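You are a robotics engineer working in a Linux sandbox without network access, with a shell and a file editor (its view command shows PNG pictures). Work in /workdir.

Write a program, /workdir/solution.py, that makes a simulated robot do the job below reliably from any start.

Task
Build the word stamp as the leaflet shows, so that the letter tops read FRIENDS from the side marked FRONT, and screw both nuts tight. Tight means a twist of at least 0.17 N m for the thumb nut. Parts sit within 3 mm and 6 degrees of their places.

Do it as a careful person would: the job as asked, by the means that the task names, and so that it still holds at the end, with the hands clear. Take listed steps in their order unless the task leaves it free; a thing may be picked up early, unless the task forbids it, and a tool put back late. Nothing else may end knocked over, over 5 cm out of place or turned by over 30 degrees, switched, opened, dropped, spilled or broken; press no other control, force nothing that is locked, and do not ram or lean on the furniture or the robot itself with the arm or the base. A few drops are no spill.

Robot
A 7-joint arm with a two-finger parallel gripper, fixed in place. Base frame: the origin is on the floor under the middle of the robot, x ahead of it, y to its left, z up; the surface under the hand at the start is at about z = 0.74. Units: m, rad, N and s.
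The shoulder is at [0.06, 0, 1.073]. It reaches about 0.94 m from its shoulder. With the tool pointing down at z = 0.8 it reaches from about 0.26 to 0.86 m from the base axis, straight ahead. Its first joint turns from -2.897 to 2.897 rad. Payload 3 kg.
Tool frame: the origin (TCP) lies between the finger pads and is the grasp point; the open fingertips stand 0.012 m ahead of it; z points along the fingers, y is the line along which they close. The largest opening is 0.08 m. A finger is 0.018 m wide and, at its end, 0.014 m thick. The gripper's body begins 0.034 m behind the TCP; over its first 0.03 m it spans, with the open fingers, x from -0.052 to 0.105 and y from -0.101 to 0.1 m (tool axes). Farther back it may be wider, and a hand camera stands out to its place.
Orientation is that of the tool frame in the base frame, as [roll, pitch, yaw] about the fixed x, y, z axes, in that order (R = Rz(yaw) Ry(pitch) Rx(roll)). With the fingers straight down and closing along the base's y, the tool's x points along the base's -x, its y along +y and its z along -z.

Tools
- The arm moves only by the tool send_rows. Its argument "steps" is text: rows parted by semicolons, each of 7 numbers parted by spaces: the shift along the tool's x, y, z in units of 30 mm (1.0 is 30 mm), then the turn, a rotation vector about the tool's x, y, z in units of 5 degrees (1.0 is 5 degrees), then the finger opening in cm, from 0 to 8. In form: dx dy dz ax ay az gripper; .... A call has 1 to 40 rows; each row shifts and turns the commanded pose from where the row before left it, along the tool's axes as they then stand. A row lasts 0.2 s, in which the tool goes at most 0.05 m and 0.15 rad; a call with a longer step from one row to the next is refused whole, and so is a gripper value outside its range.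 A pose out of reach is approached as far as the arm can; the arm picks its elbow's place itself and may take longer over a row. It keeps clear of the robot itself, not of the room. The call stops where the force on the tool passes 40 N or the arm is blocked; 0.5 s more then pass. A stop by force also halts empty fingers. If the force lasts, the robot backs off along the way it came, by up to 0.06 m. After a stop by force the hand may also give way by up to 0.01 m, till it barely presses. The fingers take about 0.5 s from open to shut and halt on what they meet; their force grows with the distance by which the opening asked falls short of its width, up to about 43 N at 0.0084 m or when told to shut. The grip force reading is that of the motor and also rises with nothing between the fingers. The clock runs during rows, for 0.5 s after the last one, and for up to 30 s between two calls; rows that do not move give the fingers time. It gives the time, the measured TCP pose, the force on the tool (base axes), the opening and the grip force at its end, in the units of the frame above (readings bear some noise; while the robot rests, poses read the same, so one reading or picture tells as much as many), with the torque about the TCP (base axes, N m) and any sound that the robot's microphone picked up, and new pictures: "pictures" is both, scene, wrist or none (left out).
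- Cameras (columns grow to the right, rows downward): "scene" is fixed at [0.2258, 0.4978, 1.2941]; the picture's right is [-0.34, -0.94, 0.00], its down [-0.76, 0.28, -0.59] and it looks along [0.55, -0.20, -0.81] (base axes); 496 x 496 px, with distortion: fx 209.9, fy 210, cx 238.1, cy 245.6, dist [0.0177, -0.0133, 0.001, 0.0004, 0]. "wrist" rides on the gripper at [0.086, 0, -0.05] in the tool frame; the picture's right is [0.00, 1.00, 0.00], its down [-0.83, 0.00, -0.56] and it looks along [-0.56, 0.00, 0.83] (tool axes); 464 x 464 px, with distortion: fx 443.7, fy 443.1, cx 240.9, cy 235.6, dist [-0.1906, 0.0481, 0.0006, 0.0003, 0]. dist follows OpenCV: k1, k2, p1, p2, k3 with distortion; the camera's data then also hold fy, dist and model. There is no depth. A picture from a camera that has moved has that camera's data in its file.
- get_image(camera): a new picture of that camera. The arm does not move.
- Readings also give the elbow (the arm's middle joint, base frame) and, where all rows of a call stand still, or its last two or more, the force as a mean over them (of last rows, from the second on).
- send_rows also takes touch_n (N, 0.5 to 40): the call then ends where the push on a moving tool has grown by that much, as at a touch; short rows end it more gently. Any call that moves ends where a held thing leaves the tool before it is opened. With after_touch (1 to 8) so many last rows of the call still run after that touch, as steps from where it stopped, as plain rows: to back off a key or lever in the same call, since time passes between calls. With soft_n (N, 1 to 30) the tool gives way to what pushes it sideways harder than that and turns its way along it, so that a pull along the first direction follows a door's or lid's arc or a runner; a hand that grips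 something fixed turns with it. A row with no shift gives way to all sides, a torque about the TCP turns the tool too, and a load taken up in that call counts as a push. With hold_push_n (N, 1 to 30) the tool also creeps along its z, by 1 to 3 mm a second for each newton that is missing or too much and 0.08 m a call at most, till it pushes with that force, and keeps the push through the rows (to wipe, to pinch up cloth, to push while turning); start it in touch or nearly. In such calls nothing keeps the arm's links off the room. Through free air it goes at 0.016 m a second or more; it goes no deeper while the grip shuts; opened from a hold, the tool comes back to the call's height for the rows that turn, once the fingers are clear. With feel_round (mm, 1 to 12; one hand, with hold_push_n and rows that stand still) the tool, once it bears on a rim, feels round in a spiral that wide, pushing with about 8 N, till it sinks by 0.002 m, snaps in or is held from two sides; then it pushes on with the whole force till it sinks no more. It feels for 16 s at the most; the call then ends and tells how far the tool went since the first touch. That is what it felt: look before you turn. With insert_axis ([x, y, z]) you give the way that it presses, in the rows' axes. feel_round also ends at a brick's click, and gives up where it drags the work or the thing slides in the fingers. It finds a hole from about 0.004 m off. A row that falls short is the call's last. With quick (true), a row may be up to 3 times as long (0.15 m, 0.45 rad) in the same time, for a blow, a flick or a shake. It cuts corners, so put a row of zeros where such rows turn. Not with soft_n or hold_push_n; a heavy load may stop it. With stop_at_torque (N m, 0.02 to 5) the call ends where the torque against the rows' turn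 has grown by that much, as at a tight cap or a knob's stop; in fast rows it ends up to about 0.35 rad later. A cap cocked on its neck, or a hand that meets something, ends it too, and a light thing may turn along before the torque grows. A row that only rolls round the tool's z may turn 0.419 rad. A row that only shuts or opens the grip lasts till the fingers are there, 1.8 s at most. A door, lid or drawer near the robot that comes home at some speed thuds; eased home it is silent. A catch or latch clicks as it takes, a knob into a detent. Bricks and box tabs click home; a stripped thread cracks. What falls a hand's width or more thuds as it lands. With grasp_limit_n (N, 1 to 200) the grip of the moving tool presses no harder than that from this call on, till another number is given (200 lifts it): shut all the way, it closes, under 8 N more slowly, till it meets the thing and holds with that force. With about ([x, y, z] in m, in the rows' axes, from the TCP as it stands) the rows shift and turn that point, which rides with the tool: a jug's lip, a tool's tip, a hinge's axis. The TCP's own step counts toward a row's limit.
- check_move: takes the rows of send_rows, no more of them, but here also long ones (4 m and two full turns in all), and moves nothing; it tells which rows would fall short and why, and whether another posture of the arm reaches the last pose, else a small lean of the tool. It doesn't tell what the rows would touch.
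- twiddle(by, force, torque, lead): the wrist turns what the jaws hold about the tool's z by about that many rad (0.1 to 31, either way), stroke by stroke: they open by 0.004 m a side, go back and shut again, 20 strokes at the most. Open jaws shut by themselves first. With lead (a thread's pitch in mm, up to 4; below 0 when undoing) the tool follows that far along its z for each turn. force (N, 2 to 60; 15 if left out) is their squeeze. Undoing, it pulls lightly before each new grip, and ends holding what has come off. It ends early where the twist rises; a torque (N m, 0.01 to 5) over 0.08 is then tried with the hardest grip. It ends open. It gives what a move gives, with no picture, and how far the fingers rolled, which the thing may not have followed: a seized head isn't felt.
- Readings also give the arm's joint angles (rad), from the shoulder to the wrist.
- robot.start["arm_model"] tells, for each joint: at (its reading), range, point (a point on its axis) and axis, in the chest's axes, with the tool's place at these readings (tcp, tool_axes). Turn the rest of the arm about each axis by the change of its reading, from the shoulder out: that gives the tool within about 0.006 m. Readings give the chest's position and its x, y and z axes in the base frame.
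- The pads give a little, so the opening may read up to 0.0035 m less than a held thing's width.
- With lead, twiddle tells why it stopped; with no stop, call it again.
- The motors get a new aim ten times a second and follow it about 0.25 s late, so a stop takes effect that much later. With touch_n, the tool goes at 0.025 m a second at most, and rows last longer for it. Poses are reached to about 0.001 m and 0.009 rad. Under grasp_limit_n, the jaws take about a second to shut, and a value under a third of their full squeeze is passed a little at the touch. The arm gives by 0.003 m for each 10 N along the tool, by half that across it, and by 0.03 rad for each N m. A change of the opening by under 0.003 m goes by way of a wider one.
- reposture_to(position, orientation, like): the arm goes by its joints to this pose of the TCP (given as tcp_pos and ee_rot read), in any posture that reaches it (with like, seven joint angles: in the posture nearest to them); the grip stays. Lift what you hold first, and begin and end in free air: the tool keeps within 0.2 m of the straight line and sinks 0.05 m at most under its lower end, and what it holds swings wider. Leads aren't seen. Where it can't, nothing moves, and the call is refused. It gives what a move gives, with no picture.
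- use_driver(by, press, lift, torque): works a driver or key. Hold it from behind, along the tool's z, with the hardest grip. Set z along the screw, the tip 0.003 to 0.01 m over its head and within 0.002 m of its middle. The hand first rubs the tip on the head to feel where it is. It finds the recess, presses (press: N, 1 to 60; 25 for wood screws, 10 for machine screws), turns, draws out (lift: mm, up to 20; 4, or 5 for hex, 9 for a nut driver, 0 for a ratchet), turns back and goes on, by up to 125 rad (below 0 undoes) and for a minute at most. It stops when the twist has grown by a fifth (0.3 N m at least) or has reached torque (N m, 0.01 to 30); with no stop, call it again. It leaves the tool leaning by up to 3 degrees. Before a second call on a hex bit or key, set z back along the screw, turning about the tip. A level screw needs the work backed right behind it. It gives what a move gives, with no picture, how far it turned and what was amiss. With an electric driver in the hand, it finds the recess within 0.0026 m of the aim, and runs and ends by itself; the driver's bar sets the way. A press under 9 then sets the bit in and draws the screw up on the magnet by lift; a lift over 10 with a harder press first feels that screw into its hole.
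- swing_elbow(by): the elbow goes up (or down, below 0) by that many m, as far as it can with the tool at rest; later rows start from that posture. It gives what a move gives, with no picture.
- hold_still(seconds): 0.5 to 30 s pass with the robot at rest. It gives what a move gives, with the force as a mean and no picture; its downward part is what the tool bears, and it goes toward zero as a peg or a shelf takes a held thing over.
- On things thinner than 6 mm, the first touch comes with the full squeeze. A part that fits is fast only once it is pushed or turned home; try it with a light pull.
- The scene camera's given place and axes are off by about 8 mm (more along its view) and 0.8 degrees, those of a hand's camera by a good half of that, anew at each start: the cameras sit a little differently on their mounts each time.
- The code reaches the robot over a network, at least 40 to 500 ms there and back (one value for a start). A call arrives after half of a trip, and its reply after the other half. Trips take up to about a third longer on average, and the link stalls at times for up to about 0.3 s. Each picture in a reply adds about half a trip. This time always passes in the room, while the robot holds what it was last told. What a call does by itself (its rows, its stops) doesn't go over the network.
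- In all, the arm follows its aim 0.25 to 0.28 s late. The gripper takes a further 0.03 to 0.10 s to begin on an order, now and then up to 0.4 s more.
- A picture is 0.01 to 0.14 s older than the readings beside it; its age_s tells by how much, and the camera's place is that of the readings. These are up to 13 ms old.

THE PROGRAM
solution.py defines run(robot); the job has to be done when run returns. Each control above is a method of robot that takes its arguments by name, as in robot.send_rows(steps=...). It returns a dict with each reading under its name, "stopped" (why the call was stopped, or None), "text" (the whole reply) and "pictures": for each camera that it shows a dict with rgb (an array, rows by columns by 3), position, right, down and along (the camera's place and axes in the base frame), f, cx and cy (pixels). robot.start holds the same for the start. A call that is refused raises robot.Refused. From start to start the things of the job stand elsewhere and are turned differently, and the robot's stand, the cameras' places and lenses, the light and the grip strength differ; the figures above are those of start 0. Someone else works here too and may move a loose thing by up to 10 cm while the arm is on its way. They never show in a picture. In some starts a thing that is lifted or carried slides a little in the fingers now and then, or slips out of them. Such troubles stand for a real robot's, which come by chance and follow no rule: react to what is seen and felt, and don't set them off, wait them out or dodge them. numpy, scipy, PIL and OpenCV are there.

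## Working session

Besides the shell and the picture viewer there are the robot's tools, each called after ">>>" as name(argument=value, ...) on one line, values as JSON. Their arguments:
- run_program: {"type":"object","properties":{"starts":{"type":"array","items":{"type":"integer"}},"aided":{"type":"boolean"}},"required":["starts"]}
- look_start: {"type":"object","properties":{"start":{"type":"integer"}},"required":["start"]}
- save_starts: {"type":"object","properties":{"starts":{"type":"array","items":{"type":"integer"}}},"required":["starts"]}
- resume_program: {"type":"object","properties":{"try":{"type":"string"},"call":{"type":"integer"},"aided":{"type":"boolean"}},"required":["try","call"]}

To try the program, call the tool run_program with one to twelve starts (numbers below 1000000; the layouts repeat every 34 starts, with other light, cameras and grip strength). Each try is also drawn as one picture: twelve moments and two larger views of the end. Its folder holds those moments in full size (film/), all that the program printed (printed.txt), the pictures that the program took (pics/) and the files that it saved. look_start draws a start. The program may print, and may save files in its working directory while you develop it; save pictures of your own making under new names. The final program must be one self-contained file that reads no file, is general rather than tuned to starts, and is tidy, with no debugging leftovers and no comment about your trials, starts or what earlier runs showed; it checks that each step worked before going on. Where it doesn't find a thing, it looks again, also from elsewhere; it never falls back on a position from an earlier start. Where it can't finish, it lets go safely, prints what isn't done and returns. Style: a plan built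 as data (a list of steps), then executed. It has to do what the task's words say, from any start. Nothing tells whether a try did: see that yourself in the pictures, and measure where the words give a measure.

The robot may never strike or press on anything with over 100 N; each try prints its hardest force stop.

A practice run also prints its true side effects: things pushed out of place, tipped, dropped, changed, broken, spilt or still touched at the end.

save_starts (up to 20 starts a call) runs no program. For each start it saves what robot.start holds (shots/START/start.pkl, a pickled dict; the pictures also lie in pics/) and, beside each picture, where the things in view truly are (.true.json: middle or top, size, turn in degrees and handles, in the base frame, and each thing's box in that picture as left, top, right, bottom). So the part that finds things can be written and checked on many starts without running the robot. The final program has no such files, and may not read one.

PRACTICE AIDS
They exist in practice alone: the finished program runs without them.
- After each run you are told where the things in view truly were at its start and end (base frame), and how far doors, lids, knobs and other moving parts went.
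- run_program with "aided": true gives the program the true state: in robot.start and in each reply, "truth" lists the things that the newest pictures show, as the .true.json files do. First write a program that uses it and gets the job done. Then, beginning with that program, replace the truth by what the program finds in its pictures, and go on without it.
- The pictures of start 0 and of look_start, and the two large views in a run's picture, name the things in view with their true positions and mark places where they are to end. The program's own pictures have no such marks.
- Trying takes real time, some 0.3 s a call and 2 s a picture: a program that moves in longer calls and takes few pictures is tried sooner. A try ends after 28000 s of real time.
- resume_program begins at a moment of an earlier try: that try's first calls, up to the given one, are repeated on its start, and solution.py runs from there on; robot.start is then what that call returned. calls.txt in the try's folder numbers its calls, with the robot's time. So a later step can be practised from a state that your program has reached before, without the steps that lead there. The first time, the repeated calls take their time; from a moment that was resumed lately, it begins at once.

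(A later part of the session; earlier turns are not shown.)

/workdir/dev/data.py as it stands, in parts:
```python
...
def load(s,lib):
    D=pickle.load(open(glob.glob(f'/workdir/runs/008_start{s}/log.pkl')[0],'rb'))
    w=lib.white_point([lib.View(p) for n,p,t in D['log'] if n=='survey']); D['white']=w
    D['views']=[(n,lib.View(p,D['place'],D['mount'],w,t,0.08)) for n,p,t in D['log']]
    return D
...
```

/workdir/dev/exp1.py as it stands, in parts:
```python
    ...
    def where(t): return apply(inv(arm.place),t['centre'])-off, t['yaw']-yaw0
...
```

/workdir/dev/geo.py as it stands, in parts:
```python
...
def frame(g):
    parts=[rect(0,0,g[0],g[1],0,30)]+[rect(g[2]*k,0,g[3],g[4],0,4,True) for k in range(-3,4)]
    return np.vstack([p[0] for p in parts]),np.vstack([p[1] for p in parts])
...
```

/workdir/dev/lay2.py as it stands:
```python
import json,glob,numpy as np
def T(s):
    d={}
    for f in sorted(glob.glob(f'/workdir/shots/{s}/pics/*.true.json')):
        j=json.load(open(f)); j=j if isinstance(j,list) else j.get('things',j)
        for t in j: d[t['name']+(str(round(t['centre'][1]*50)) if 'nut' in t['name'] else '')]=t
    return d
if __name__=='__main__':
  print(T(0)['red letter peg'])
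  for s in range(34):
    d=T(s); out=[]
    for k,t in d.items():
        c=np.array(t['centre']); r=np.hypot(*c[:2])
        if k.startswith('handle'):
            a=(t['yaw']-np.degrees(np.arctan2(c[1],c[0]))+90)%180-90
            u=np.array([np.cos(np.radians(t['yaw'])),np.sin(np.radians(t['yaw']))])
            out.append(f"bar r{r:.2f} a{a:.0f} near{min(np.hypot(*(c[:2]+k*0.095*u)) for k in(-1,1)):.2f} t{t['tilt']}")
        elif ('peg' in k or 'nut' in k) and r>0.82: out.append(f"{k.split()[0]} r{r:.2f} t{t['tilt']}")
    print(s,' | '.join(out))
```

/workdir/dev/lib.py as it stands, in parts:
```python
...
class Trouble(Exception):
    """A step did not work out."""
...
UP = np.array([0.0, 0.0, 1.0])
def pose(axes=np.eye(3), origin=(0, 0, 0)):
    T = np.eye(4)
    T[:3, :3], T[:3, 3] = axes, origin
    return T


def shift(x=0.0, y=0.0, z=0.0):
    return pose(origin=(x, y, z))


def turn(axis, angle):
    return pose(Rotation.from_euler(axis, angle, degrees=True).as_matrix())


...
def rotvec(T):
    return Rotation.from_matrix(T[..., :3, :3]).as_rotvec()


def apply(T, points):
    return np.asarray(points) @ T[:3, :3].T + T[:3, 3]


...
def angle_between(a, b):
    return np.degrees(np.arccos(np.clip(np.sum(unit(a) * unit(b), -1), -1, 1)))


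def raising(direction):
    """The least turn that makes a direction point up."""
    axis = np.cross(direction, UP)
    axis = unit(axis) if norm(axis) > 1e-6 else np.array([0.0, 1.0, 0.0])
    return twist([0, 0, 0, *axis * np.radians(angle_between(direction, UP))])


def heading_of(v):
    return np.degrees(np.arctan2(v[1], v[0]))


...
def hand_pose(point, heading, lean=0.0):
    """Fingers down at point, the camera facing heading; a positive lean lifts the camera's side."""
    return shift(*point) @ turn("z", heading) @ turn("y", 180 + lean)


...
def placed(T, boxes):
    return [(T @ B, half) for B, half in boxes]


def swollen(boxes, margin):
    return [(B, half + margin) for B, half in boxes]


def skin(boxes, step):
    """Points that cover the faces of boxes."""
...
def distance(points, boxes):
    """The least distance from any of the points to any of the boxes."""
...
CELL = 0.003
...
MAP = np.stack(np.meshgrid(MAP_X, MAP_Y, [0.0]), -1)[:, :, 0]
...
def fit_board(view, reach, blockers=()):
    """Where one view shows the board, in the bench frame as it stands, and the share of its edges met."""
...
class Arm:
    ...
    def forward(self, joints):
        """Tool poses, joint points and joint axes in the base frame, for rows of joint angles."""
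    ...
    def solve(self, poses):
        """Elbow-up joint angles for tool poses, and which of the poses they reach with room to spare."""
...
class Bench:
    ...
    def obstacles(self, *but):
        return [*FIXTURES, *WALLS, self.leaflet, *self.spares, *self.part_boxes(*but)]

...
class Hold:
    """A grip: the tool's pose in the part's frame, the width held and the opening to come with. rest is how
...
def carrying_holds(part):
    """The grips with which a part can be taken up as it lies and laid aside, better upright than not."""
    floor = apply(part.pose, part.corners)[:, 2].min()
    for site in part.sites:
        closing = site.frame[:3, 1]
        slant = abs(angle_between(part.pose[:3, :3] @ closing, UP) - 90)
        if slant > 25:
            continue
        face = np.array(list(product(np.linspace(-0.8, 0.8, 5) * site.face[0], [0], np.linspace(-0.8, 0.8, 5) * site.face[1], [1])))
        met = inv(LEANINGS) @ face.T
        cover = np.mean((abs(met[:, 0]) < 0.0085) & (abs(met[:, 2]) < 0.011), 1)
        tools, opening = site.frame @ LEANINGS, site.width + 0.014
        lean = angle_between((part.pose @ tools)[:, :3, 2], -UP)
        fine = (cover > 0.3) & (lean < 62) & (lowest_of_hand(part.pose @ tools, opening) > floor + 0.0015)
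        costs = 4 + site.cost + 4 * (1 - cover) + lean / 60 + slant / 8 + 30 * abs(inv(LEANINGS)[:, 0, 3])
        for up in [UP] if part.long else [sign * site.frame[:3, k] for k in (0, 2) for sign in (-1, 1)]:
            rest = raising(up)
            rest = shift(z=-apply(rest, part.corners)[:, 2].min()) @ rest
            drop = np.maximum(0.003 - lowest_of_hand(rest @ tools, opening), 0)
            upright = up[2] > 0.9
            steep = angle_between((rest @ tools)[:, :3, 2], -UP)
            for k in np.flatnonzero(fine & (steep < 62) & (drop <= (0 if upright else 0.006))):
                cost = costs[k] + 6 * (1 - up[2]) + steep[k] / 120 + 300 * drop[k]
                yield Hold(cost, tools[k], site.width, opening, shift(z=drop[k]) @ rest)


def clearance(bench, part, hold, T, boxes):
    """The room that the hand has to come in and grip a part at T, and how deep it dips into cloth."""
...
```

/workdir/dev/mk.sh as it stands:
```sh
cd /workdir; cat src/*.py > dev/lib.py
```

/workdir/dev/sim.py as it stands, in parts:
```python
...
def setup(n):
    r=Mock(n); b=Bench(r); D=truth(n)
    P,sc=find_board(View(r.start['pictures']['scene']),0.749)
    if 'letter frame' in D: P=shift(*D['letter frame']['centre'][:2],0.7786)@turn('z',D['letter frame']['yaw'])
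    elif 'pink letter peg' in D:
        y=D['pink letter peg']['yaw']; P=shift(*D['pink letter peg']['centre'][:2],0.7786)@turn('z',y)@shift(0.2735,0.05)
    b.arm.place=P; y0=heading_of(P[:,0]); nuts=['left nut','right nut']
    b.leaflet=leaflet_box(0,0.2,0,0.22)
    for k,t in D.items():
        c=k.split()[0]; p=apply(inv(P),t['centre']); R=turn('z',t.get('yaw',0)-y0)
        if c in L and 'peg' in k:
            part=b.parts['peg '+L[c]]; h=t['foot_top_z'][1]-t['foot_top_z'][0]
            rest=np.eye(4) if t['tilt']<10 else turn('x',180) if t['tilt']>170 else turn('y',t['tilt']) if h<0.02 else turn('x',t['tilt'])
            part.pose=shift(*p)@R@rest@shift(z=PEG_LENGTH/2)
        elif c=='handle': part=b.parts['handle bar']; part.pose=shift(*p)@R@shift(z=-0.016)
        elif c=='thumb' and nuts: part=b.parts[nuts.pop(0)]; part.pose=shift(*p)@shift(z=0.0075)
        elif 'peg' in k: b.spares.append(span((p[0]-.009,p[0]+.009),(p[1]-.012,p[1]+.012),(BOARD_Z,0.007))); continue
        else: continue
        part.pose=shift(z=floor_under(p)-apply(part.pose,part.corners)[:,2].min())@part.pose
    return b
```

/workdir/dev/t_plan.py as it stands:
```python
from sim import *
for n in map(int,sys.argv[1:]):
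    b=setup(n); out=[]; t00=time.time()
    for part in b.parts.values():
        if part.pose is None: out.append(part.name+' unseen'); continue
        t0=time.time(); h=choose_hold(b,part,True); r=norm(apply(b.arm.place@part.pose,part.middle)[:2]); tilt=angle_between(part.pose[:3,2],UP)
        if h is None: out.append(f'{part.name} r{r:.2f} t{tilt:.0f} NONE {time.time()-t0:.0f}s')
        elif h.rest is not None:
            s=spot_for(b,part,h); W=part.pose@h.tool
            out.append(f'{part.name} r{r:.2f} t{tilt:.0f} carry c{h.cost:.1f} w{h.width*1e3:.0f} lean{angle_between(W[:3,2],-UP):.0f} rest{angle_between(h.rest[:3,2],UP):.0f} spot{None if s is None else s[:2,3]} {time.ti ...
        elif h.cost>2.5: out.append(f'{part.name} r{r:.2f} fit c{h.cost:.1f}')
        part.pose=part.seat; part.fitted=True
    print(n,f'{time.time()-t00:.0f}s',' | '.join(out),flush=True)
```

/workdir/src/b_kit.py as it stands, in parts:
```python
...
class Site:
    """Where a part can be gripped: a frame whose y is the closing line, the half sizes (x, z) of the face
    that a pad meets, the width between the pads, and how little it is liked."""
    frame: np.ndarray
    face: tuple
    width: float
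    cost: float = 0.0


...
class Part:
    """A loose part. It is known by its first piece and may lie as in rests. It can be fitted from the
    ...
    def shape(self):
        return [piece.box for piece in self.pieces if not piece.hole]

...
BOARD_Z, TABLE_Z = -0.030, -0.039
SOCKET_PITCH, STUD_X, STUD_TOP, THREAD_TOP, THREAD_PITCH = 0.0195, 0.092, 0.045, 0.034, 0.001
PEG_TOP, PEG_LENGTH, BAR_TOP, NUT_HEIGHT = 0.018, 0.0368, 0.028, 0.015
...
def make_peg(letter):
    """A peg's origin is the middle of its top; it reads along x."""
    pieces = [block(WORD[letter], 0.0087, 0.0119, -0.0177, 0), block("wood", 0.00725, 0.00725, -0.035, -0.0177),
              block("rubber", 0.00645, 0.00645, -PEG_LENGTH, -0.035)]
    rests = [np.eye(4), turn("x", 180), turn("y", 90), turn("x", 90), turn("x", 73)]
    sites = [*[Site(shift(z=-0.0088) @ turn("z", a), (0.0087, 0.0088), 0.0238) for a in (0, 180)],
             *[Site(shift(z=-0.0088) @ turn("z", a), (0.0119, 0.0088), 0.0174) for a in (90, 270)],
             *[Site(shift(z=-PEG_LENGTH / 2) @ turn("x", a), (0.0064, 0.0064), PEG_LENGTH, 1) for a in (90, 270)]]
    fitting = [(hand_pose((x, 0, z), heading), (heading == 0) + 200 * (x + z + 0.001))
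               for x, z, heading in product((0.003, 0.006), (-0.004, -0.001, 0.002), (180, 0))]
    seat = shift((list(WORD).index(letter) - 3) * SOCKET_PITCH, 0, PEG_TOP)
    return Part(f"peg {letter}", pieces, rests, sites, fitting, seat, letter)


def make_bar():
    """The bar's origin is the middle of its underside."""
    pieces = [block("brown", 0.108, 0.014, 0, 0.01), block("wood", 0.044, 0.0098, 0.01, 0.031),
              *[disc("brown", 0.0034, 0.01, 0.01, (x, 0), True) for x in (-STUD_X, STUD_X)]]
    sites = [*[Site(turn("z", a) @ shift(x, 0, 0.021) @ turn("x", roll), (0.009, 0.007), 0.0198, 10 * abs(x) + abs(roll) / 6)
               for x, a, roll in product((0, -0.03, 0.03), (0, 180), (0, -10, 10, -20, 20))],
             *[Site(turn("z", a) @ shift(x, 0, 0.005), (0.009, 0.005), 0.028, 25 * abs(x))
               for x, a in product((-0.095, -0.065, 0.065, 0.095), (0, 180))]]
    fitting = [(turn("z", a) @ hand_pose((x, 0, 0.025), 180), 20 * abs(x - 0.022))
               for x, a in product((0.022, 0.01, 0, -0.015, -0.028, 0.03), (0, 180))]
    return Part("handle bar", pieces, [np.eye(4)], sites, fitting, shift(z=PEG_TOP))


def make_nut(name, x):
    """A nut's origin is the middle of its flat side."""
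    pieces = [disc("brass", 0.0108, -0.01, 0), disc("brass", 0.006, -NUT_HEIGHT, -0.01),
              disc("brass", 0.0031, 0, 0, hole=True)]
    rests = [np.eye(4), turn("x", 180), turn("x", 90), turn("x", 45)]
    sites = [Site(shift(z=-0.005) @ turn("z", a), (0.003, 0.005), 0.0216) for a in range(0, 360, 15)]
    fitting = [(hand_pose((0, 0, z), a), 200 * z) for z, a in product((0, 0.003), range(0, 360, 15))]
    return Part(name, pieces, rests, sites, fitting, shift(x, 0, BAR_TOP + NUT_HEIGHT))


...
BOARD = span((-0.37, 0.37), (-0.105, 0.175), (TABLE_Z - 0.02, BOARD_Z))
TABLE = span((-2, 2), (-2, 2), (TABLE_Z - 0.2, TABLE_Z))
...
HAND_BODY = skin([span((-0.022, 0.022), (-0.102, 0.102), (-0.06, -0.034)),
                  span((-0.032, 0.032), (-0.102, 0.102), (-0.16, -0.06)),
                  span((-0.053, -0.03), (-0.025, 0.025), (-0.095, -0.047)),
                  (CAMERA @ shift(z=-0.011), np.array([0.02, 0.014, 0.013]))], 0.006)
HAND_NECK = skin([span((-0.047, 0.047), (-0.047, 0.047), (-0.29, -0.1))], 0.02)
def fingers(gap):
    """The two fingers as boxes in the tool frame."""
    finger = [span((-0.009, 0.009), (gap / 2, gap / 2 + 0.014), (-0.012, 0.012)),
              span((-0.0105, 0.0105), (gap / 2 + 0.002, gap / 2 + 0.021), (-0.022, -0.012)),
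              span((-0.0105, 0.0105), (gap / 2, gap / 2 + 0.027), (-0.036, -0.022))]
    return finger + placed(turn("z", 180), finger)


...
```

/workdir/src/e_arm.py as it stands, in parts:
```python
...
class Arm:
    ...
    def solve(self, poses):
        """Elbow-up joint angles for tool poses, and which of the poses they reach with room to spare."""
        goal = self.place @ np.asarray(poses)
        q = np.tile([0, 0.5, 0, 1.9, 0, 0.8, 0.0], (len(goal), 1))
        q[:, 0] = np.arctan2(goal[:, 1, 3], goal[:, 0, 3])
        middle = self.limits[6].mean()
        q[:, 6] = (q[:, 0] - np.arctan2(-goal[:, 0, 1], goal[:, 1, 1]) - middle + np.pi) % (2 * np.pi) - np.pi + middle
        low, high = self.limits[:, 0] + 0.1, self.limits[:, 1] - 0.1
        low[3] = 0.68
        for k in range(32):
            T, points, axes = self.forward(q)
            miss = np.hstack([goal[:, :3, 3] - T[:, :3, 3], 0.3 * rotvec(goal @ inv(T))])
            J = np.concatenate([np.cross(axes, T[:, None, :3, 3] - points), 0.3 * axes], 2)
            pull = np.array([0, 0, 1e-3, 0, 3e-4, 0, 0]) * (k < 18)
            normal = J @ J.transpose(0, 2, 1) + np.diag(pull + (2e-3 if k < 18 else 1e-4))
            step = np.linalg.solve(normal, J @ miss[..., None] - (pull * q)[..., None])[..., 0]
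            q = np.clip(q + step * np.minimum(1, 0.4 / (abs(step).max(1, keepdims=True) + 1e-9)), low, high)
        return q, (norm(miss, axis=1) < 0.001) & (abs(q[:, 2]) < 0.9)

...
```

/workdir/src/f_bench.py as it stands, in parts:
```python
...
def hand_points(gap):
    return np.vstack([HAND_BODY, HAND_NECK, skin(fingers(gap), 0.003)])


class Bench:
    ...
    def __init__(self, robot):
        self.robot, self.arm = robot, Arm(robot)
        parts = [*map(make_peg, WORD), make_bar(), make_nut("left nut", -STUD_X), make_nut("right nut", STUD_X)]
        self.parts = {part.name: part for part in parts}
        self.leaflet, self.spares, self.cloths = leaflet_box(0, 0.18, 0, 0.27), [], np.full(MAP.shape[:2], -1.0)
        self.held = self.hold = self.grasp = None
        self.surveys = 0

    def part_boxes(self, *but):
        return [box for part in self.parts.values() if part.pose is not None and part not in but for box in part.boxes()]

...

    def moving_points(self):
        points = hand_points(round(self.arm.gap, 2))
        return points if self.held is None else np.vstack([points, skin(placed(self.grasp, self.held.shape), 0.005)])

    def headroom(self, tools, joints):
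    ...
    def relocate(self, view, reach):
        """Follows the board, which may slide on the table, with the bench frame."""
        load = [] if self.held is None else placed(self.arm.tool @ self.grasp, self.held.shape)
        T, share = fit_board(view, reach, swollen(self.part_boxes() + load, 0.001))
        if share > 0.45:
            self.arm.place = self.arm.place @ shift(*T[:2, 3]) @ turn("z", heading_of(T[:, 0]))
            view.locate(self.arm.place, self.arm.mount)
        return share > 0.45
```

View /workdir/dev/a.png

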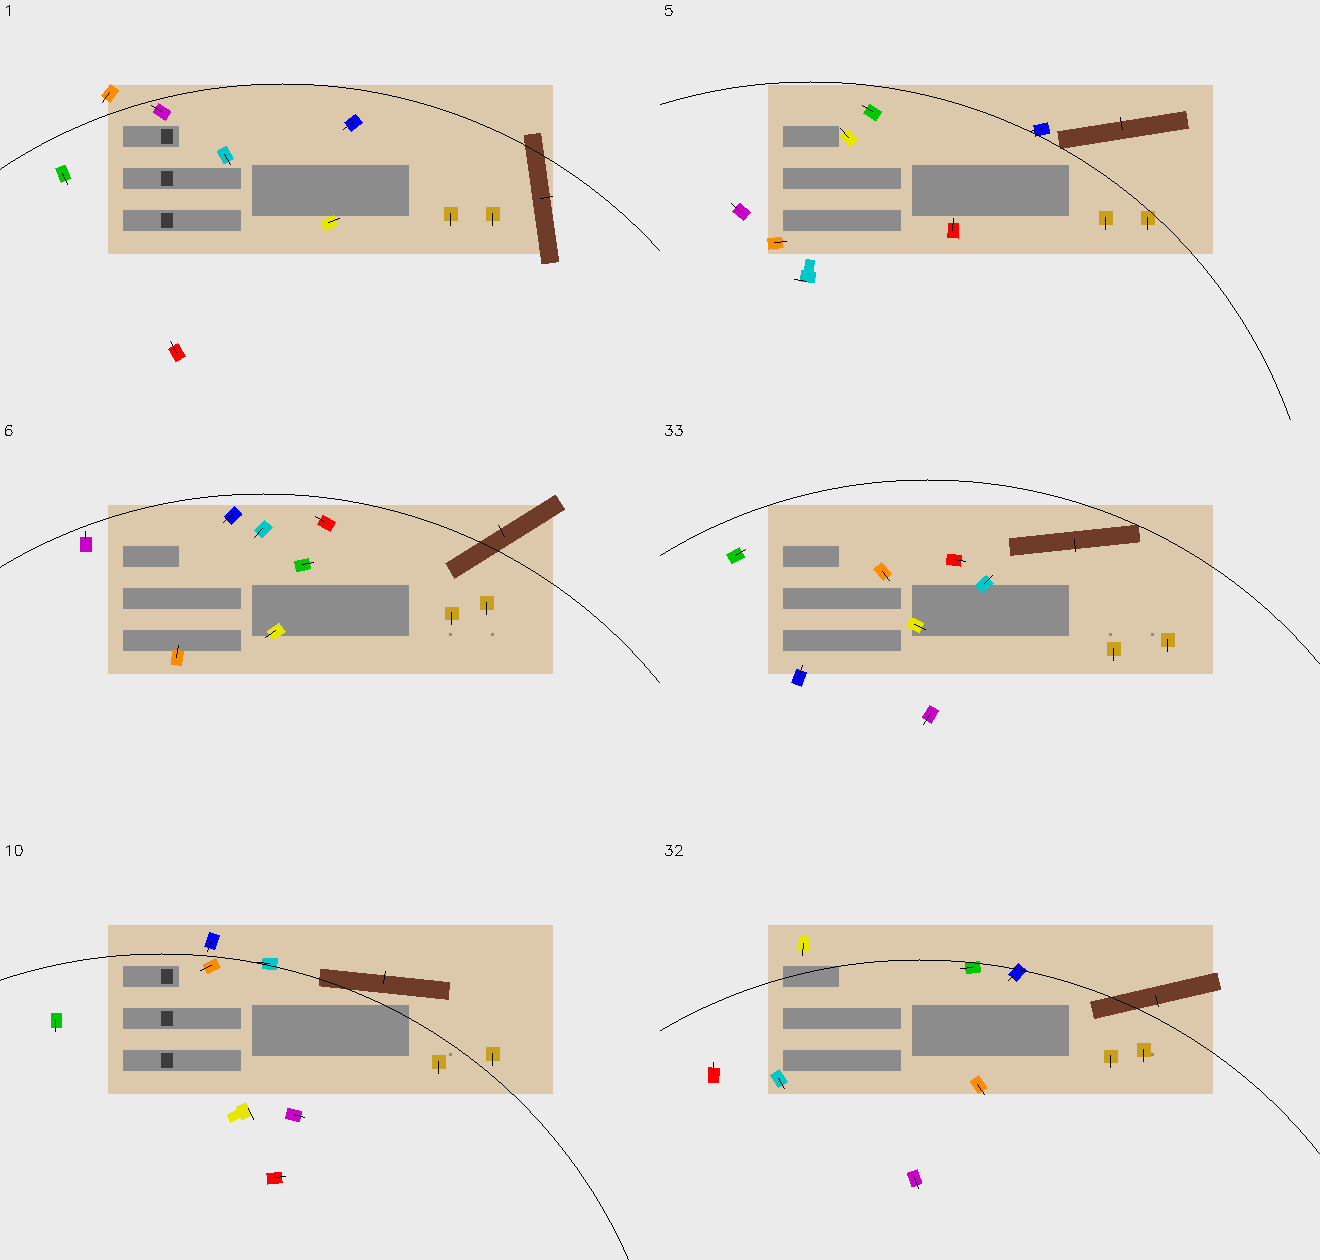

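```bash
cd /workdir/dev; cat /tmp/p1.txt | tail -3; cat > t_why.py <<'E'
from sim import *
from collections import Counter
for n,name in ((1,'peg R'),(5,'peg D'),(6,'peg I'),(33,'peg I'),(33,'peg N')):
    b=setup(n); part=b.parts[name]
    for p in b.parts.values():
        if p is part: break
        p.pose=p.seat
    print(n,name,part.pose[:3,3],heading_of(part.pose[:,0]),[t['foot_top_z'] for k,t in truth(n).items() if k.startswith(part.pieces[0].paint)])
    holds=list(carrying_holds(part)); q,ok=b.arm.solve([part.pose@h.tool for h in holds]); print(len(holds),ok.sum())
    boxes=b.obstacles(part)
    rooms=[(clearance(b,part,replace(h,opening=h.width+0.007),part.pose,boxes)[0],h.width) for h in list(compress(holds,ok))[::5]]
    print(sorted(rooms)[-5:])
E
python3 t_why.py; python3 - <<'E'
import cv2,numpy as np
ims=[cv2.imread(f'/workdir/shots/{s}/pics/000_{c}.png') for s in (6,33) for c in ('scene','wrist')]
ims=[cv2.resize(i,(640,640),interpolation=cv2.INTER_CUBIC) for i in ims]
cv2.imwrite('/workdir/dev/a.png',np.vstack([np.hstack(ims[:2]),np.hstack(ims[2:])]))
E
```

```text
14 12s peg R r0.60 t0 carry c5.0 w24 lean5 rest0 spot[ 0.2  -0.25] 2s | peg S r0.69 t0 carry c5.5 w17 lean5 rest0 spot[ 0.2  -0.25] 3s
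15 8s peg N r0.47 t90 carry c11.2 w17 lean0 rest90 spot[ 0.24 -0.25] 2s
16 7s 
1 peg R [-0.367  0.162  0.007] -38.0 [[0.749, 0.786]]
1494 67
[(np.float64(-0.002), 0.0238), (np.float64(-0.002), 0.0238), (np.float64(-0.002), 0.0238), (np.float64(-0.002), 0.0238), (np.float64(-0.002), 0.0238)]
5 peg D [0.085 0.102 0.007] -78.0 [[0.749, 0.786]]
1494 486
[(np.float64(-0.002), 0.0238), (np.float64(-0.0014823812172883848), 0.0174), (np.float64(-0.00023271428237644533), 0.0174), (np.float64(0.0002462224396452663), 0.0174), (np.float64(0.0005051819377888639), 0.0238)]
6 peg I [-0.091 -0.035  0.007] -56.0 [[0.749, 0.786]]
1494 1280
[(np.float64(0.0), 0.0238), (np.float64(0.0), 0.0238), (np.float64(0.0), 0.0238), (np.float64(0.0), 0.0238), (np.float64(0.0), 0.0238)]
33 peg I [-0.126 -0.024  0.007] 64.99999999999999 [[0.749, 0.786]]
1494 1241
[(np.float64(0.0022492587175406407), 0.0238), (np.float64(0.0022492587175406407), 0.0238), (np.float64(0.002274447897221595), 0.0238), (np.float64(0.0023487373067115356), 0.0238), (np.float64(0.002517638090205042), 0.0238)]
33 peg N [-0.01   0.044  0.007] 132.0 [[0.749, 0.786]]
1494 1228
[(np.float64(0.0), 0.0238), (np.float64(0.0), 0.0238), (np.float64(0.00028989928337165224), 0.0174), (np.float64(0.00028989928337165224), 0.0174), (np.float64(0.00028989928337165224), 0.0238)]
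```

View /workdir/dev/a.png

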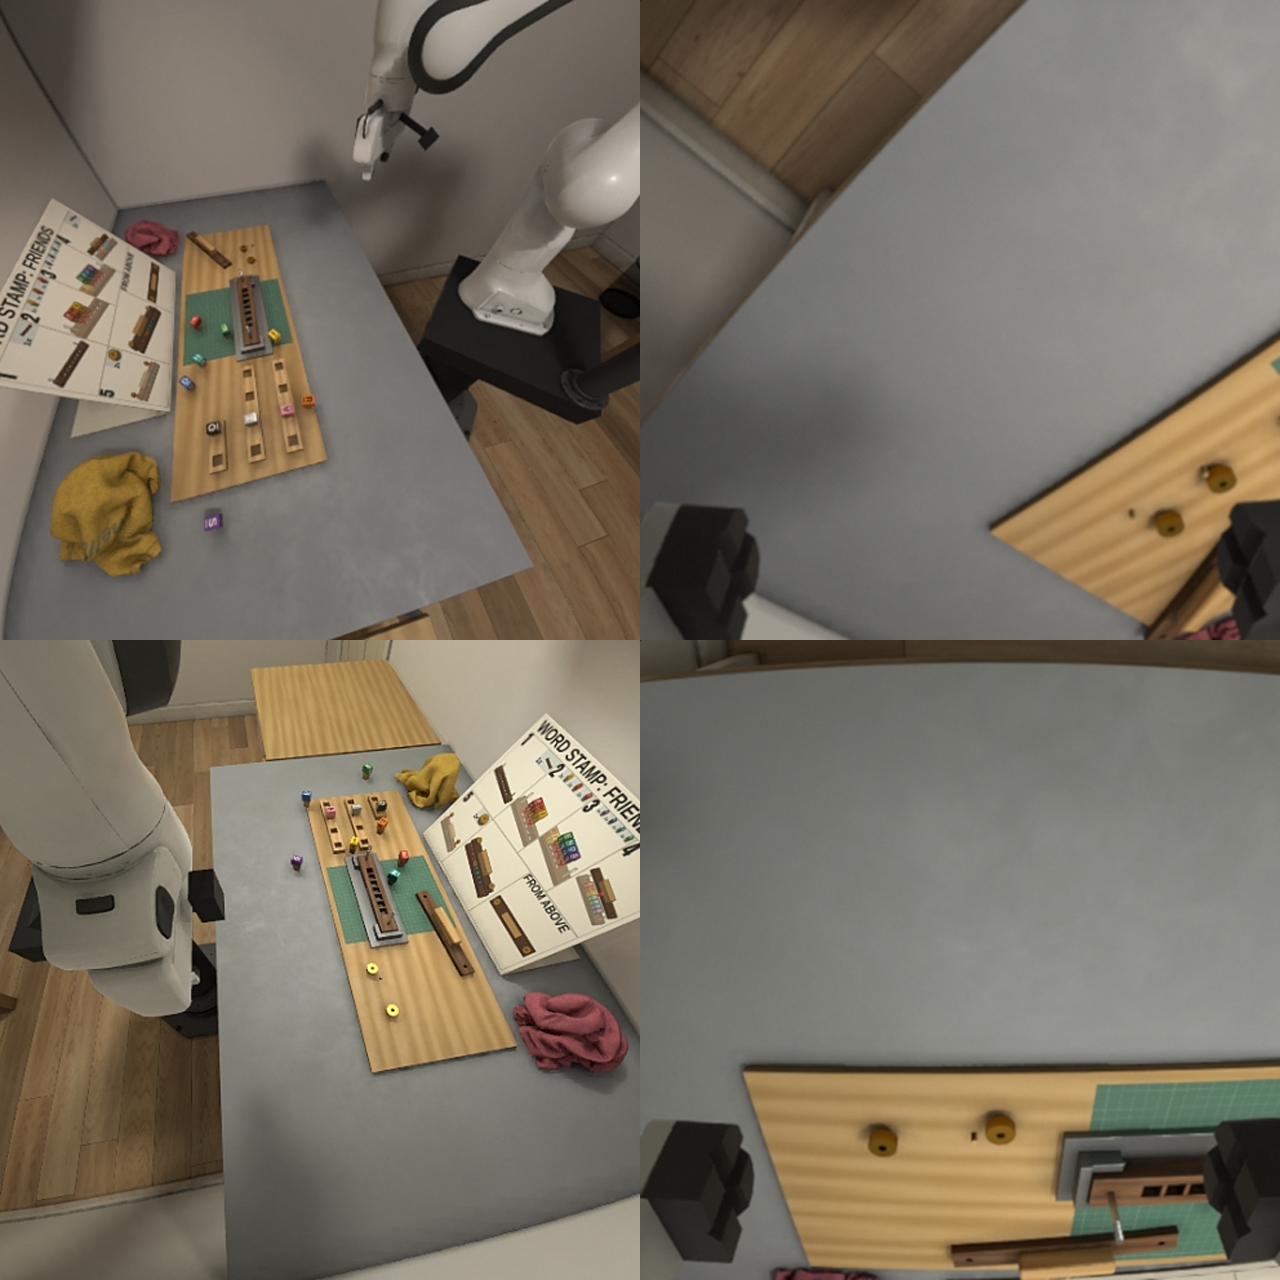

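```bash
cd /workdir/dev; cat > t_why.py <<'E'
from sim import *
for n,name in ((1,'peg R'),(5,'peg D')):
    b=setup(n); part=b.parts[name]
    for p in b.parts.values():
        if p is part: break
        p.pose=p.seat
    boxes=b.obstacles(part)
    print(n,'radial',heading_of(part.pose[:2,3]-inv(b.arm.place)[:2,3]),apply(b.arm.place,part.pose[:3,3]),b.arm.limits.T, b.arm.pivots[0])
    for site in part.sites[:4]:
        for lean in (-40,-30,-20,-10,0,10,20,30,40,50):
            tool=site.frame@hand_pose((0,0,0),0,lean)@shift(z=-0.006); T=part.pose@tool
            q,ok=b.arm.solve([T]); h=Hold(0,tool,site.width,site.width+0.007)
            miss=norm((inv(b.arm.place)@b.arm.forward(q)[0][0]-T)[:3,3])
            if miss<0.01: print('  ',round(heading_of(part.pose[:3,:3]@site.frame[:3,0])),lean,ok[0],q[0].round(2),f'miss {miss*1e3:.1f}',np.round(clearance(b,part,h,part.pose,boxes),4))
E
python3 t_why.py
```

```text
1 radial 108.98669041483448 [0.387 0.793 0.785] [[-2.862 -1.728 -2.862  0.105 -2.862 -0.576 -3.648]
 [ 2.862  1.728  2.862  3.037  2.862  3.124  2.077]] [0.06  0.    1.073]
   -38 30 False [ 0.8   1.42  0.69  0.88 -0.54  0.57 -3.55] miss 0.0 [0.009 0.   ]
   -38 40 False [ 0.66  1.5   0.89  1.   -0.76  0.39 -3.55] miss 0.0 [-0.001  0.   ]
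   142 -40 True [ 1.01  1.26  0.28  1.02  0.48  0.33 -1.09] miss 0.0 [-0.002  0.   ]
   142 -30 True [ 1.08  1.29  0.14  0.89  0.3   0.54 -0.83] miss 0.0 [-0.002  0.   ]
5 radial 63.52856802505392 [0.812 0.288 0.786] [[-2.862 -1.728 -2.862  0.105 -2.862 -0.576 -3.648]
 [ 2.862  1.728  2.862  3.037  2.862  3.124  2.077]] [0.06  0.    1.073]
   -78 10 False [ 0.05  1.26  0.54  0.96 -0.5   0.9  -3.55] miss 0.0 [0.011 0.   ]
   -78 20 False [-0.12  1.26  0.7   1.16 -0.63  0.68 -3.55] miss 0.0 [0.01 0.  ]
   -78 30 False [-0.27  1.34  0.85  1.26 -0.79  0.51 -3.55] miss 0.0 [0.006 0.   ]
   -78 40 False [-0.39  1.47  1.    1.31 -0.97  0.39 -3.55] miss 0.0 [-0.005  0.   ]
   102 -40 True [ 0.07  1.1   0.39  1.35  0.61  0.28 -1.4 ] miss 0.0 [-0.005  0.   ]
   102 -30 True [ 0.19  1.07  0.21  1.3   0.41  0.42 -1.1 ] miss 0.0 [-0.002  0.   ]
   102 -20 True [ 0.27  1.1   0.1   1.18  0.24  0.61 -0.88] miss 0.0 [-0.002  0.   ]
   102 -10 True [ 0.33  1.17  0.04  0.98  0.1   0.85 -0.73] miss 0.0 [-0.002  0.   ]
   12 -40 True [ 0.62  1.12 -0.28  1.22 -0.69  0.59  1.64] miss 0.0 [-0.002  0.   ]
   12 -30 True [ 0.55  1.12 -0.19  1.17 -0.47  0.64  1.4 ] miss 0.0 [-0.002  0.   ]
   12 -20 True [ 0.48  1.14 -0.11  1.07 -0.28  0.75  1.19] miss 0.0 [-0.002  0.   ]
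   12 -10 True [ 0.42  1.21 -0.04  0.9  -0.13  0.93  1.03] miss 0.0 [-0.002  0.   ]
   -168 10 True [ 0.42  1.21 -0.04  0.9  -0.13  0.93 -2.11] miss 0.0 [-0.002  0.   ]
   -168 20 True [ 0.48  1.14 -0.11  1.07 -0.28  0.76 -1.95] miss 0.0 [-0.002  0.   ]
   -168 30 True [ 0.55  1.12 -0.19  1.17 -0.47  0.64 -1.75] miss 0.0 [-0.002  0.   ]
   -168 40 True [ 0.62  1.12 -0.28  1.22 -0.69  0.59 -1.51] miss 0.0 [-0.002  0.   ]
   -168 50 True [ 0.69  1.14 -0.35  1.23 -0.91  0.6  -1.26] miss 0.0 [-0.002  0.   ]
```

```bash
cd /workdir; python3 - <<'E'
import re
def sub(f,a,b,n=1):
    s=open(f).read(); assert s.count(a)>=1,(f,a); open(f,'w').write(s.replace(a,b)) 
# kit
sub('src/b_kit.py','''    that a pad meets, the width between the pads, and how little it is liked."""
    frame: np.ndarray
    face: tuple
    width: float
    cost: float = 0.0
''','''    that a pad meets, the width between the pads, how little it is liked, and the width added if it is askew."""
    frame: np.ndarray
    face: tuple
    width: float
    cost: float = 0.0
    skew: float = 0.0
''')
sub('src/b_kit.py','''             *[Site(shift(z=-PEG_LENGTH / 2) @ turn("x", a), (0.0064, 0.0064), PEG_LENGTH, 1) for a in (90, 270)]]
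''','''             *[Site(shift(z=-PEG_LENGTH / 2) @ turn("x", a), (0.0064, 0.0064), PEG_LENGTH, 1) for a in (90, 270)]]
    sites += [replace(site, frame=site.frame @ turn("z", a), cost=3, skew=0.006) for site in sites[:4] for a in (-18, 18)]
''')
sub('src/b_kit.py','''    sites = [*[Site(turn("z", a) @ shift(x, 0, 0.021) @ turn("x", roll), (0.009, 0.007), 0.0198, 10 * abs(x) + abs(roll) / 6)
               for x''','''    sites = [*[Site(turn("z", a) @ shift(x, 0, 0.021) @ turn("x", roll), (0.009, 0.007), 0.0198,
                    10 * abs(x) + abs(roll) / 6, abs(roll) / 4000)
               for x''')
sub('src/b_kit.py','return Part(name, pieces, rests, sites, fitting, shift(x, 0, BAR_TOP + NUT_HEIGHT))','return Part(name, pieces, rests, sites, fitting, shift(x, 0, THREAD_TOP + NUT_HEIGHT))')
sub('src/b_kit.py','"""A nut\'s origin is the middle of its flat side."""','"""A nut\'s origin is the middle of its flat side; its seat is where the stud\'s thread begins."""')
# IK
sub('src/e_arm.py','''            step = np.linalg.solve(normal, J @ miss[..., None] - (pull * q)[..., None])[..., 0]
''','''            wish = J @ miss[..., None] - (pull * q)[..., None]
            step = np.linalg.solve(normal, wish)[..., 0]
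            stuck = np.where(step < 0, q <= low, q >= high)
            step = np.linalg.solve(normal + 100 * stuck[..., None] * np.eye(7), wish)[..., 0]
''')
E
cat > src/g_hold.py <<'E'
# ---------------------------------------------------------------- choosing a hold

STANDOFF = 0.045
LEANINGS = np.array([hand_pose((0, 0, 0), 0, lean) @ shift(aside, 0, -back) for lean, back, aside in product(
    range(-180, 180, 5), (0.003, 0.006, 0.009, 0.012), (-0.008, -0.004, 0, 0.004, 0.008))])


@dataclass
class Hold:
    """A grip: the tool's pose in the part's frame, the width held, the opening to come with, how the part
    rests when laid aside from it (z from the table), and whether the part can be fitted from it."""
    cost: float
    tool: np.ndarray
    width: float
    opening: float
    rest: np.ndarray
    fits: bool = False


def resting(part, up):
    """A part's pose on a floor at z = 0 with one of its directions pointing up."""
    return shift(z=-apply(raising(up), part.corners)[:, 2].min()) @ raising(up)


@lru_cache
def hand_hull(opening):
    points = np.vstack([HAND_BODY + [0, 0, 0.002], skin(fingers(opening), 1.0)])
    return points[ConvexHull(points).vertices]


def lowest_of_hand(tools, opening):
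    return (tools[:, 2, :3] @ hand_hull(opening).T).min(1) + tools[:, 2, 3]


def carrying_holds(part):
    """The grips with which a part can be taken up as it lies and laid aside, better upright than not."""
    floor = apply(part.pose, part.corners)[:, 2].min()
    for site in part.sites:
        slant = abs(angle_between(part.pose[:3, :3] @ site.frame[:3, 1], UP) - 90)
        if slant > 25:
            continue
        ticks = np.linspace(-0.8, 0.8, 5)
        met = inv(LEANINGS) @ np.array(list(product(ticks * site.face[0], [0], ticks * site.face[1], [1]))).T
        cover = np.mean((abs(met[:, 0]) < 0.0085) & (abs(met[:, 2]) < 0.011), 1)
        tools, opening = site.frame @ LEANINGS, site.width + site.skew + 0.014
        lean = angle_between((part.pose @ tools)[:, :3, 2], -UP)
        fine = (cover > 0.3) & (lean < 62) & (lowest_of_hand(part.pose @ tools, opening) > floor + 0.0015)
        costs = 4 + site.cost + 4 * (1 - cover) + lean / 60 + slant / 8 + 30 * abs(inv(LEANINGS)[:, 0, 3])
        for up in [UP] if part.long or site.skew else [sign * site.frame[:3, k] for k in (0, 2) for sign in (-1, 1)]:
            rest = resting(part, up)
            drop = np.maximum(0.003 - lowest_of_hand(rest @ tools, opening), 0)
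            steep = angle_between((rest @ tools)[:, :3, 2], -UP)
            for k in np.flatnonzero(fine & (steep < 62) & (drop <= (0 if up[2] > 0.9 else 0.006))):
                cost = costs[k] + 6 * (1 - up[2]) + steep[k] / 120 + 300 * drop[k]
                yield Hold(cost, tools[k], site.width, opening, shift(z=drop[k]) @ rest)


def fitting_holds(part):
    """The grips from which a part can be fitted; there are none unless it stands upright."""
    width = part.sites[0].width
    upright = angle_between(part.pose[:3, 2], UP) < 15
    return [Hold(cost, tool, width, width + 0.014, resting(part, UP), True) for tool, cost in part.fitting if upright]


def clearance(bench, part, hold, boxes):
    """The room that the hand has to come in and grip a part, and how deep it dips into cloth."""
    tool, points, floors = part.pose @ hold.tool, hand_points(round(hold.opening, 4)), [TABLE, BOARD]
    checks = [(0, points[len(HAND_BODY) + len(HAND_NECK):], floors, 0), (0, HAND_BODY, floors + part.boxes(), 0.002),
              (0, HAND_NECK, floors, 0.01), *[(back, points, [], 0) for back in (0.012, 0.026, STANDOFF)]]
    room = np.inf
    for back, some, more, margin in checks:
        room = min(room, distance(apply(tool @ shift(z=-back), some), boxes + more) - margin)
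        if room <= 0:
            return room, 0
    points = apply(tool, points)
    cells = np.clip(np.round((points[:, 1::-1] - MAP[0, 0, 1::-1]) / CELL).astype(int), 0, np.array(MAP.shape[:2]) - 1)
    return room, max((bench.cloths[cells[:, 0], cells[:, 1]] - points[:, 2]).max() + 0.003, 0)


def seat_for(part, hold):
    """The part's seat; the bar and the nuts, which fit several ways round, are turned to suit the hand."""
    facing = heading_of(-hold.tool[:, 0])
    return part.seat @ turn("z", 0 if part.letter else 180 * (abs(facing) < 90) if part.long else 90 - facing)


def spot_for(bench, part, hold):
    """A pose on the free table in front of the board in which a part can be laid aside and taken up again."""
    base, laid = inv(bench.arm.place)[:2, 3], replace(part, pose=hold.rest)
    onward = min(fitting_holds(laid) or carrying_holds(laid), key=lambda h: h.cost)
    spots = sorted(product(np.arange(-0.48, 0.4, 0.04), (-0.17, -0.21, -0.25)), key=lambda p: abs(norm(p - base) - 0.57))
    others, outline = [*bench.part_boxes(part), (BOARD[0] @ shift(y=0.02), BOARD[1])], skin(part.shape, 0.01)
    poses = [shift(x, y, TABLE_Z) @ turn("z", yaw) @ hold.rest for x, y in spots for yaw in range(0, 360, 30)]
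    poses = [T for T in poses if apply(T, outline)[:, 1].min() > -0.33 and distance(apply(T, outline), others) >= 0.05][:180]
    strain = np.arange(len(poses)) / 150
    for grip, height in product((hold, onward), (0, 0.09)) if poses else ():
        q, reached = bench.arm.solve(shift(z=height) @ np.array(poses) @ grip.tool)
        strain += np.where(reached, abs(q[:, 4]) / 2 + abs(q[:, 5] - 0.9) + abs(q[:, 6] + 0.8) / 4, np.inf) / 4
    boxes = bench.obstacles(part) + [BOARD]
    for k in np.argsort(strain)[:np.isfinite(strain).sum()]:
        if all(distance(apply(poses[k] @ grip.tool, hand_points(round(grip.opening, 4))), boxes) > 0.015 for grip in (hold, onward)):
            return poses[k]
    raise Trouble(f"there is no room to lay the {part.name} aside")


def choose_hold(bench, part, to_fit, ignoring=None):
    """The best grip that the arm reaches and has room for, unlike those that came to nothing; or None."""
    holds = [*carrying_holds(part), *(fitting_holds(part) if to_fit else [])]
    holds += [replace(hold, cost=hold.cost + 0.6, opening=hold.opening - 0.007) for hold in holds]
    holds.sort(key=lambda hold: hold.cost)
    boxes, best, least = bench.obstacles(part, ignoring), None, np.inf
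    for first in range(0, len(holds), 150):
        batch = [hold for hold in holds[first:first + 150] if hold.cost < least]
        if not batch:
            break
        joints, reached = bench.arm.solve([part.pose @ hold.tool for hold in batch])
        for hold, q in compress(zip(batch, joints), reached):
            tool = part.pose @ hold.tool
            cost = hold.cost + 3 * max(0.25 - abs(q[5]), 0) + 4 * max(abs(q[2]) - 0.4, 0)
            cost += sum(2 for T in bench.failed if norm((T - tool)[:3, 3]) < 0.015 and norm(rotvec(inv(T) @ tool)) < 0.3)
            room, dip = clearance(bench, part, hold, boxes) if cost < least else (0, 0)
            cost += 500 * max(0.004 - room, 0) + min(800 * dip, 12 + 100 * dip)
            if room > 0.0012 and cost < least:
                before = tool @ shift(z=-STANDOFF)
                stops = [before, shift(z=0.06) @ before, shift(z=0.09) @ tool] + [seat_for(part, hold) @ hold.tool] * hold.fits
                if bench.arm.solve(stops)[1].all():
                    best, least = replace(hold, cost=cost), cost
    return best


E
python3 - <<'E'
def sub(f,a,b,n=1):
    s=open(f).read(); assert s.count(a)>=1,(f,a); open(f,'w').write(s.replace(a,b)) 
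f='/workdir/src/f_bench.py'
sub(f,'''        self.held = self.hold = self.grasp = None
        self.surveys = 0
''','''        self.held = self.hold = None
        self.failed, self.surveys = [], 0
''')
sub(f,'''        return points if self.held is None else np.vstack([points, skin(placed(self.grasp, self.held.shape), 0.005)])
''','''        return points if self.held is None else np.vstack([points, skin(self.load(), 0.005)])
''')
sub(f,'''    def moving_points(self):''','''    def load(self):
        """The held part's boxes in the tool frame."""
        return [] if self.held is None else placed(inv(self.hold.tool), self.held.shape)

    def moving_points(self):''')
sub(f,'''        load = [] if self.held is None else placed(self.arm.tool @ self.grasp, self.held.shape)
        T, share = fit_board(view, reach, swollen(self.part_boxes() + load, 0.001))
''','''        T, share = fit_board(view, reach, swollen(self.part_boxes() + placed(self.arm.tool, self.load()), 0.001))
''')
sub('/workdir/dev/t_plan.py','elif h.rest is not None:','elif not h.fits:')
sub('/workdir/dev/sim.py',"    b.arm.place=P;","    if n==33:\n        D9=pickle.load(open('/workdir/runs/009_start33/log.pkl','rb')); P=D9['place'].copy(); P[2,3]=0.7786\n    b.arm.place=P;")
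E
sh dev/mk.sh; cd dev; (OMP_NUM_THREADS=1 python3 t_plan.py 1 5 6 8 22 4 > /tmp/p1.txt 2>&1 &) ; OMP_NUM_THREADS=1 timeout 550 python3 t_plan.py 33 10 2 17 30 27 18 > /tmp/p2.txt 2>&1; sleep 45; cat /tmp/p1.txt /tmp/p2.txt
```

```text
1 15s peg R r0.88 t0 carry c7.2 w24 lean20 rest0 spot[ 0.2  -0.17] 5s | peg I r0.62 t0 carry c5.7 w24 lean30 rest0 spot[ 0.2  -0.17] 4s
5 14s peg N r0.53 t90 carry c11.5 w24 lean0 rest90 spot[ 0.04 -0.21] 2s | peg D r0.86 t0 carry c6.2 w24 lean10 rest0 spot[ 0.04 -0.21] 3s | handle bar r0.93 t0 carry c5.7 w20 lean35 rest0 spot[ 0.04 -0.21] 3s
6 34s peg I r0.62 t0 carry c10.8 w24 lean0 rest0 spot[-0.4  -0.17] 26s | peg S r0.82 t0 carry c4.1 w24 lean5 rest0 spot[ 0.24 -0.21] 2s
8 10s peg I r0.70 t180 carry c17.6 w24 lean0 rest180 spot[ 0.2  -0.25] 2s | peg S r0.60 t90 carry c8.4 w24 lean30 rest0 spot[ 0.2  -0.25] 2s
22 15s peg F r0.62 t0 carry c6.2 w17 lean5 rest0 spot[ 0.2  -0.21] 5s | peg R r0.49 t180 carry c17.6 w24 lean0 rest180 spot[-0.48 -0.21] 2s | peg N r0.62 t0 carry c5.5 w17 lean5 rest0 spot[-0.4  -0.17] 2s | peg D r0.86 t0 carry c4.4 w24 lean10 rest0 spot[-0.4  -0.17] 2s
4 8s peg F r0.53 t180 carry c16.2 w17 lean30 rest90 spot[ 0.2  -0.25] 2s | peg S r0.68 t0 carry c5.5 w17 lean5 rest0 spot[ 0.2  -0.25] 2s | left nut unseen | right nut unseen
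33 11s peg N r0.68 t0 carry c6.4 w17 lean0 rest0 spot[-0.48 -0.17] 5s
10 41s peg I r0.60 t90 carry c12.5 w37 lean0 rest90 spot[ 0.04 -0.25] 3s | peg D r0.88 t0 carry c5.6 w17 lean10 rest0 spot[ 0.04 -0.25] 2s | handle bar r0.88 t0 carry c11.6 w20 lean10 rest0 spot[-0.4  -0.17] 30s | right nut r0.88 t0 carry c4.8 w22 lean10 rest0 spot[ 0.04 -0.25] 3s
2 11s peg D r0.50 t90 carry c11.7 w24 lean5 rest90 spot[ 0.32 -0.21] 2s | peg S r0.80 t0 carry c5.5 w17 lean5 rest0 spot[ 0.32 -0.21] 3s
17 7s peg I r0.56 t90 carry c10.8 w17 lean0 rest90 spot[ 0.16 -0.17] 2s | peg E r0.75 t90 carry c10.8 w17 lean0 rest90 spot[ 0.16 -0.17] 2s | left nut unseen | right nut unseen
30 9s peg I r0.86 t0 carry c4.1 w24 lean5 rest0 spot[-0.32 -0.17] 2s | handle bar r0.91 t0 carry c4.5 w20 lean10 rest0 spot[-0.44 -0.21] 2s
27 8s peg R r0.69 t90 carry c11.5 w24 lean0 rest90 spot[ 0.12 -0.17] 2s | peg I r0.85 t0 carry c4.4 w24 lean10 rest0 spot[ 0.12 -0.17] 2s
18 6s peg S r0.84 t83 carry c10.9 w17 lean7 rest90 spot[ 0.2  -0.25] 2s | handle bar r0.87 t0 carry c4.4 w20 lean15 rest0 spot[ 0.2  -0.25] 2s | left nut unseen | right nut unseen
```

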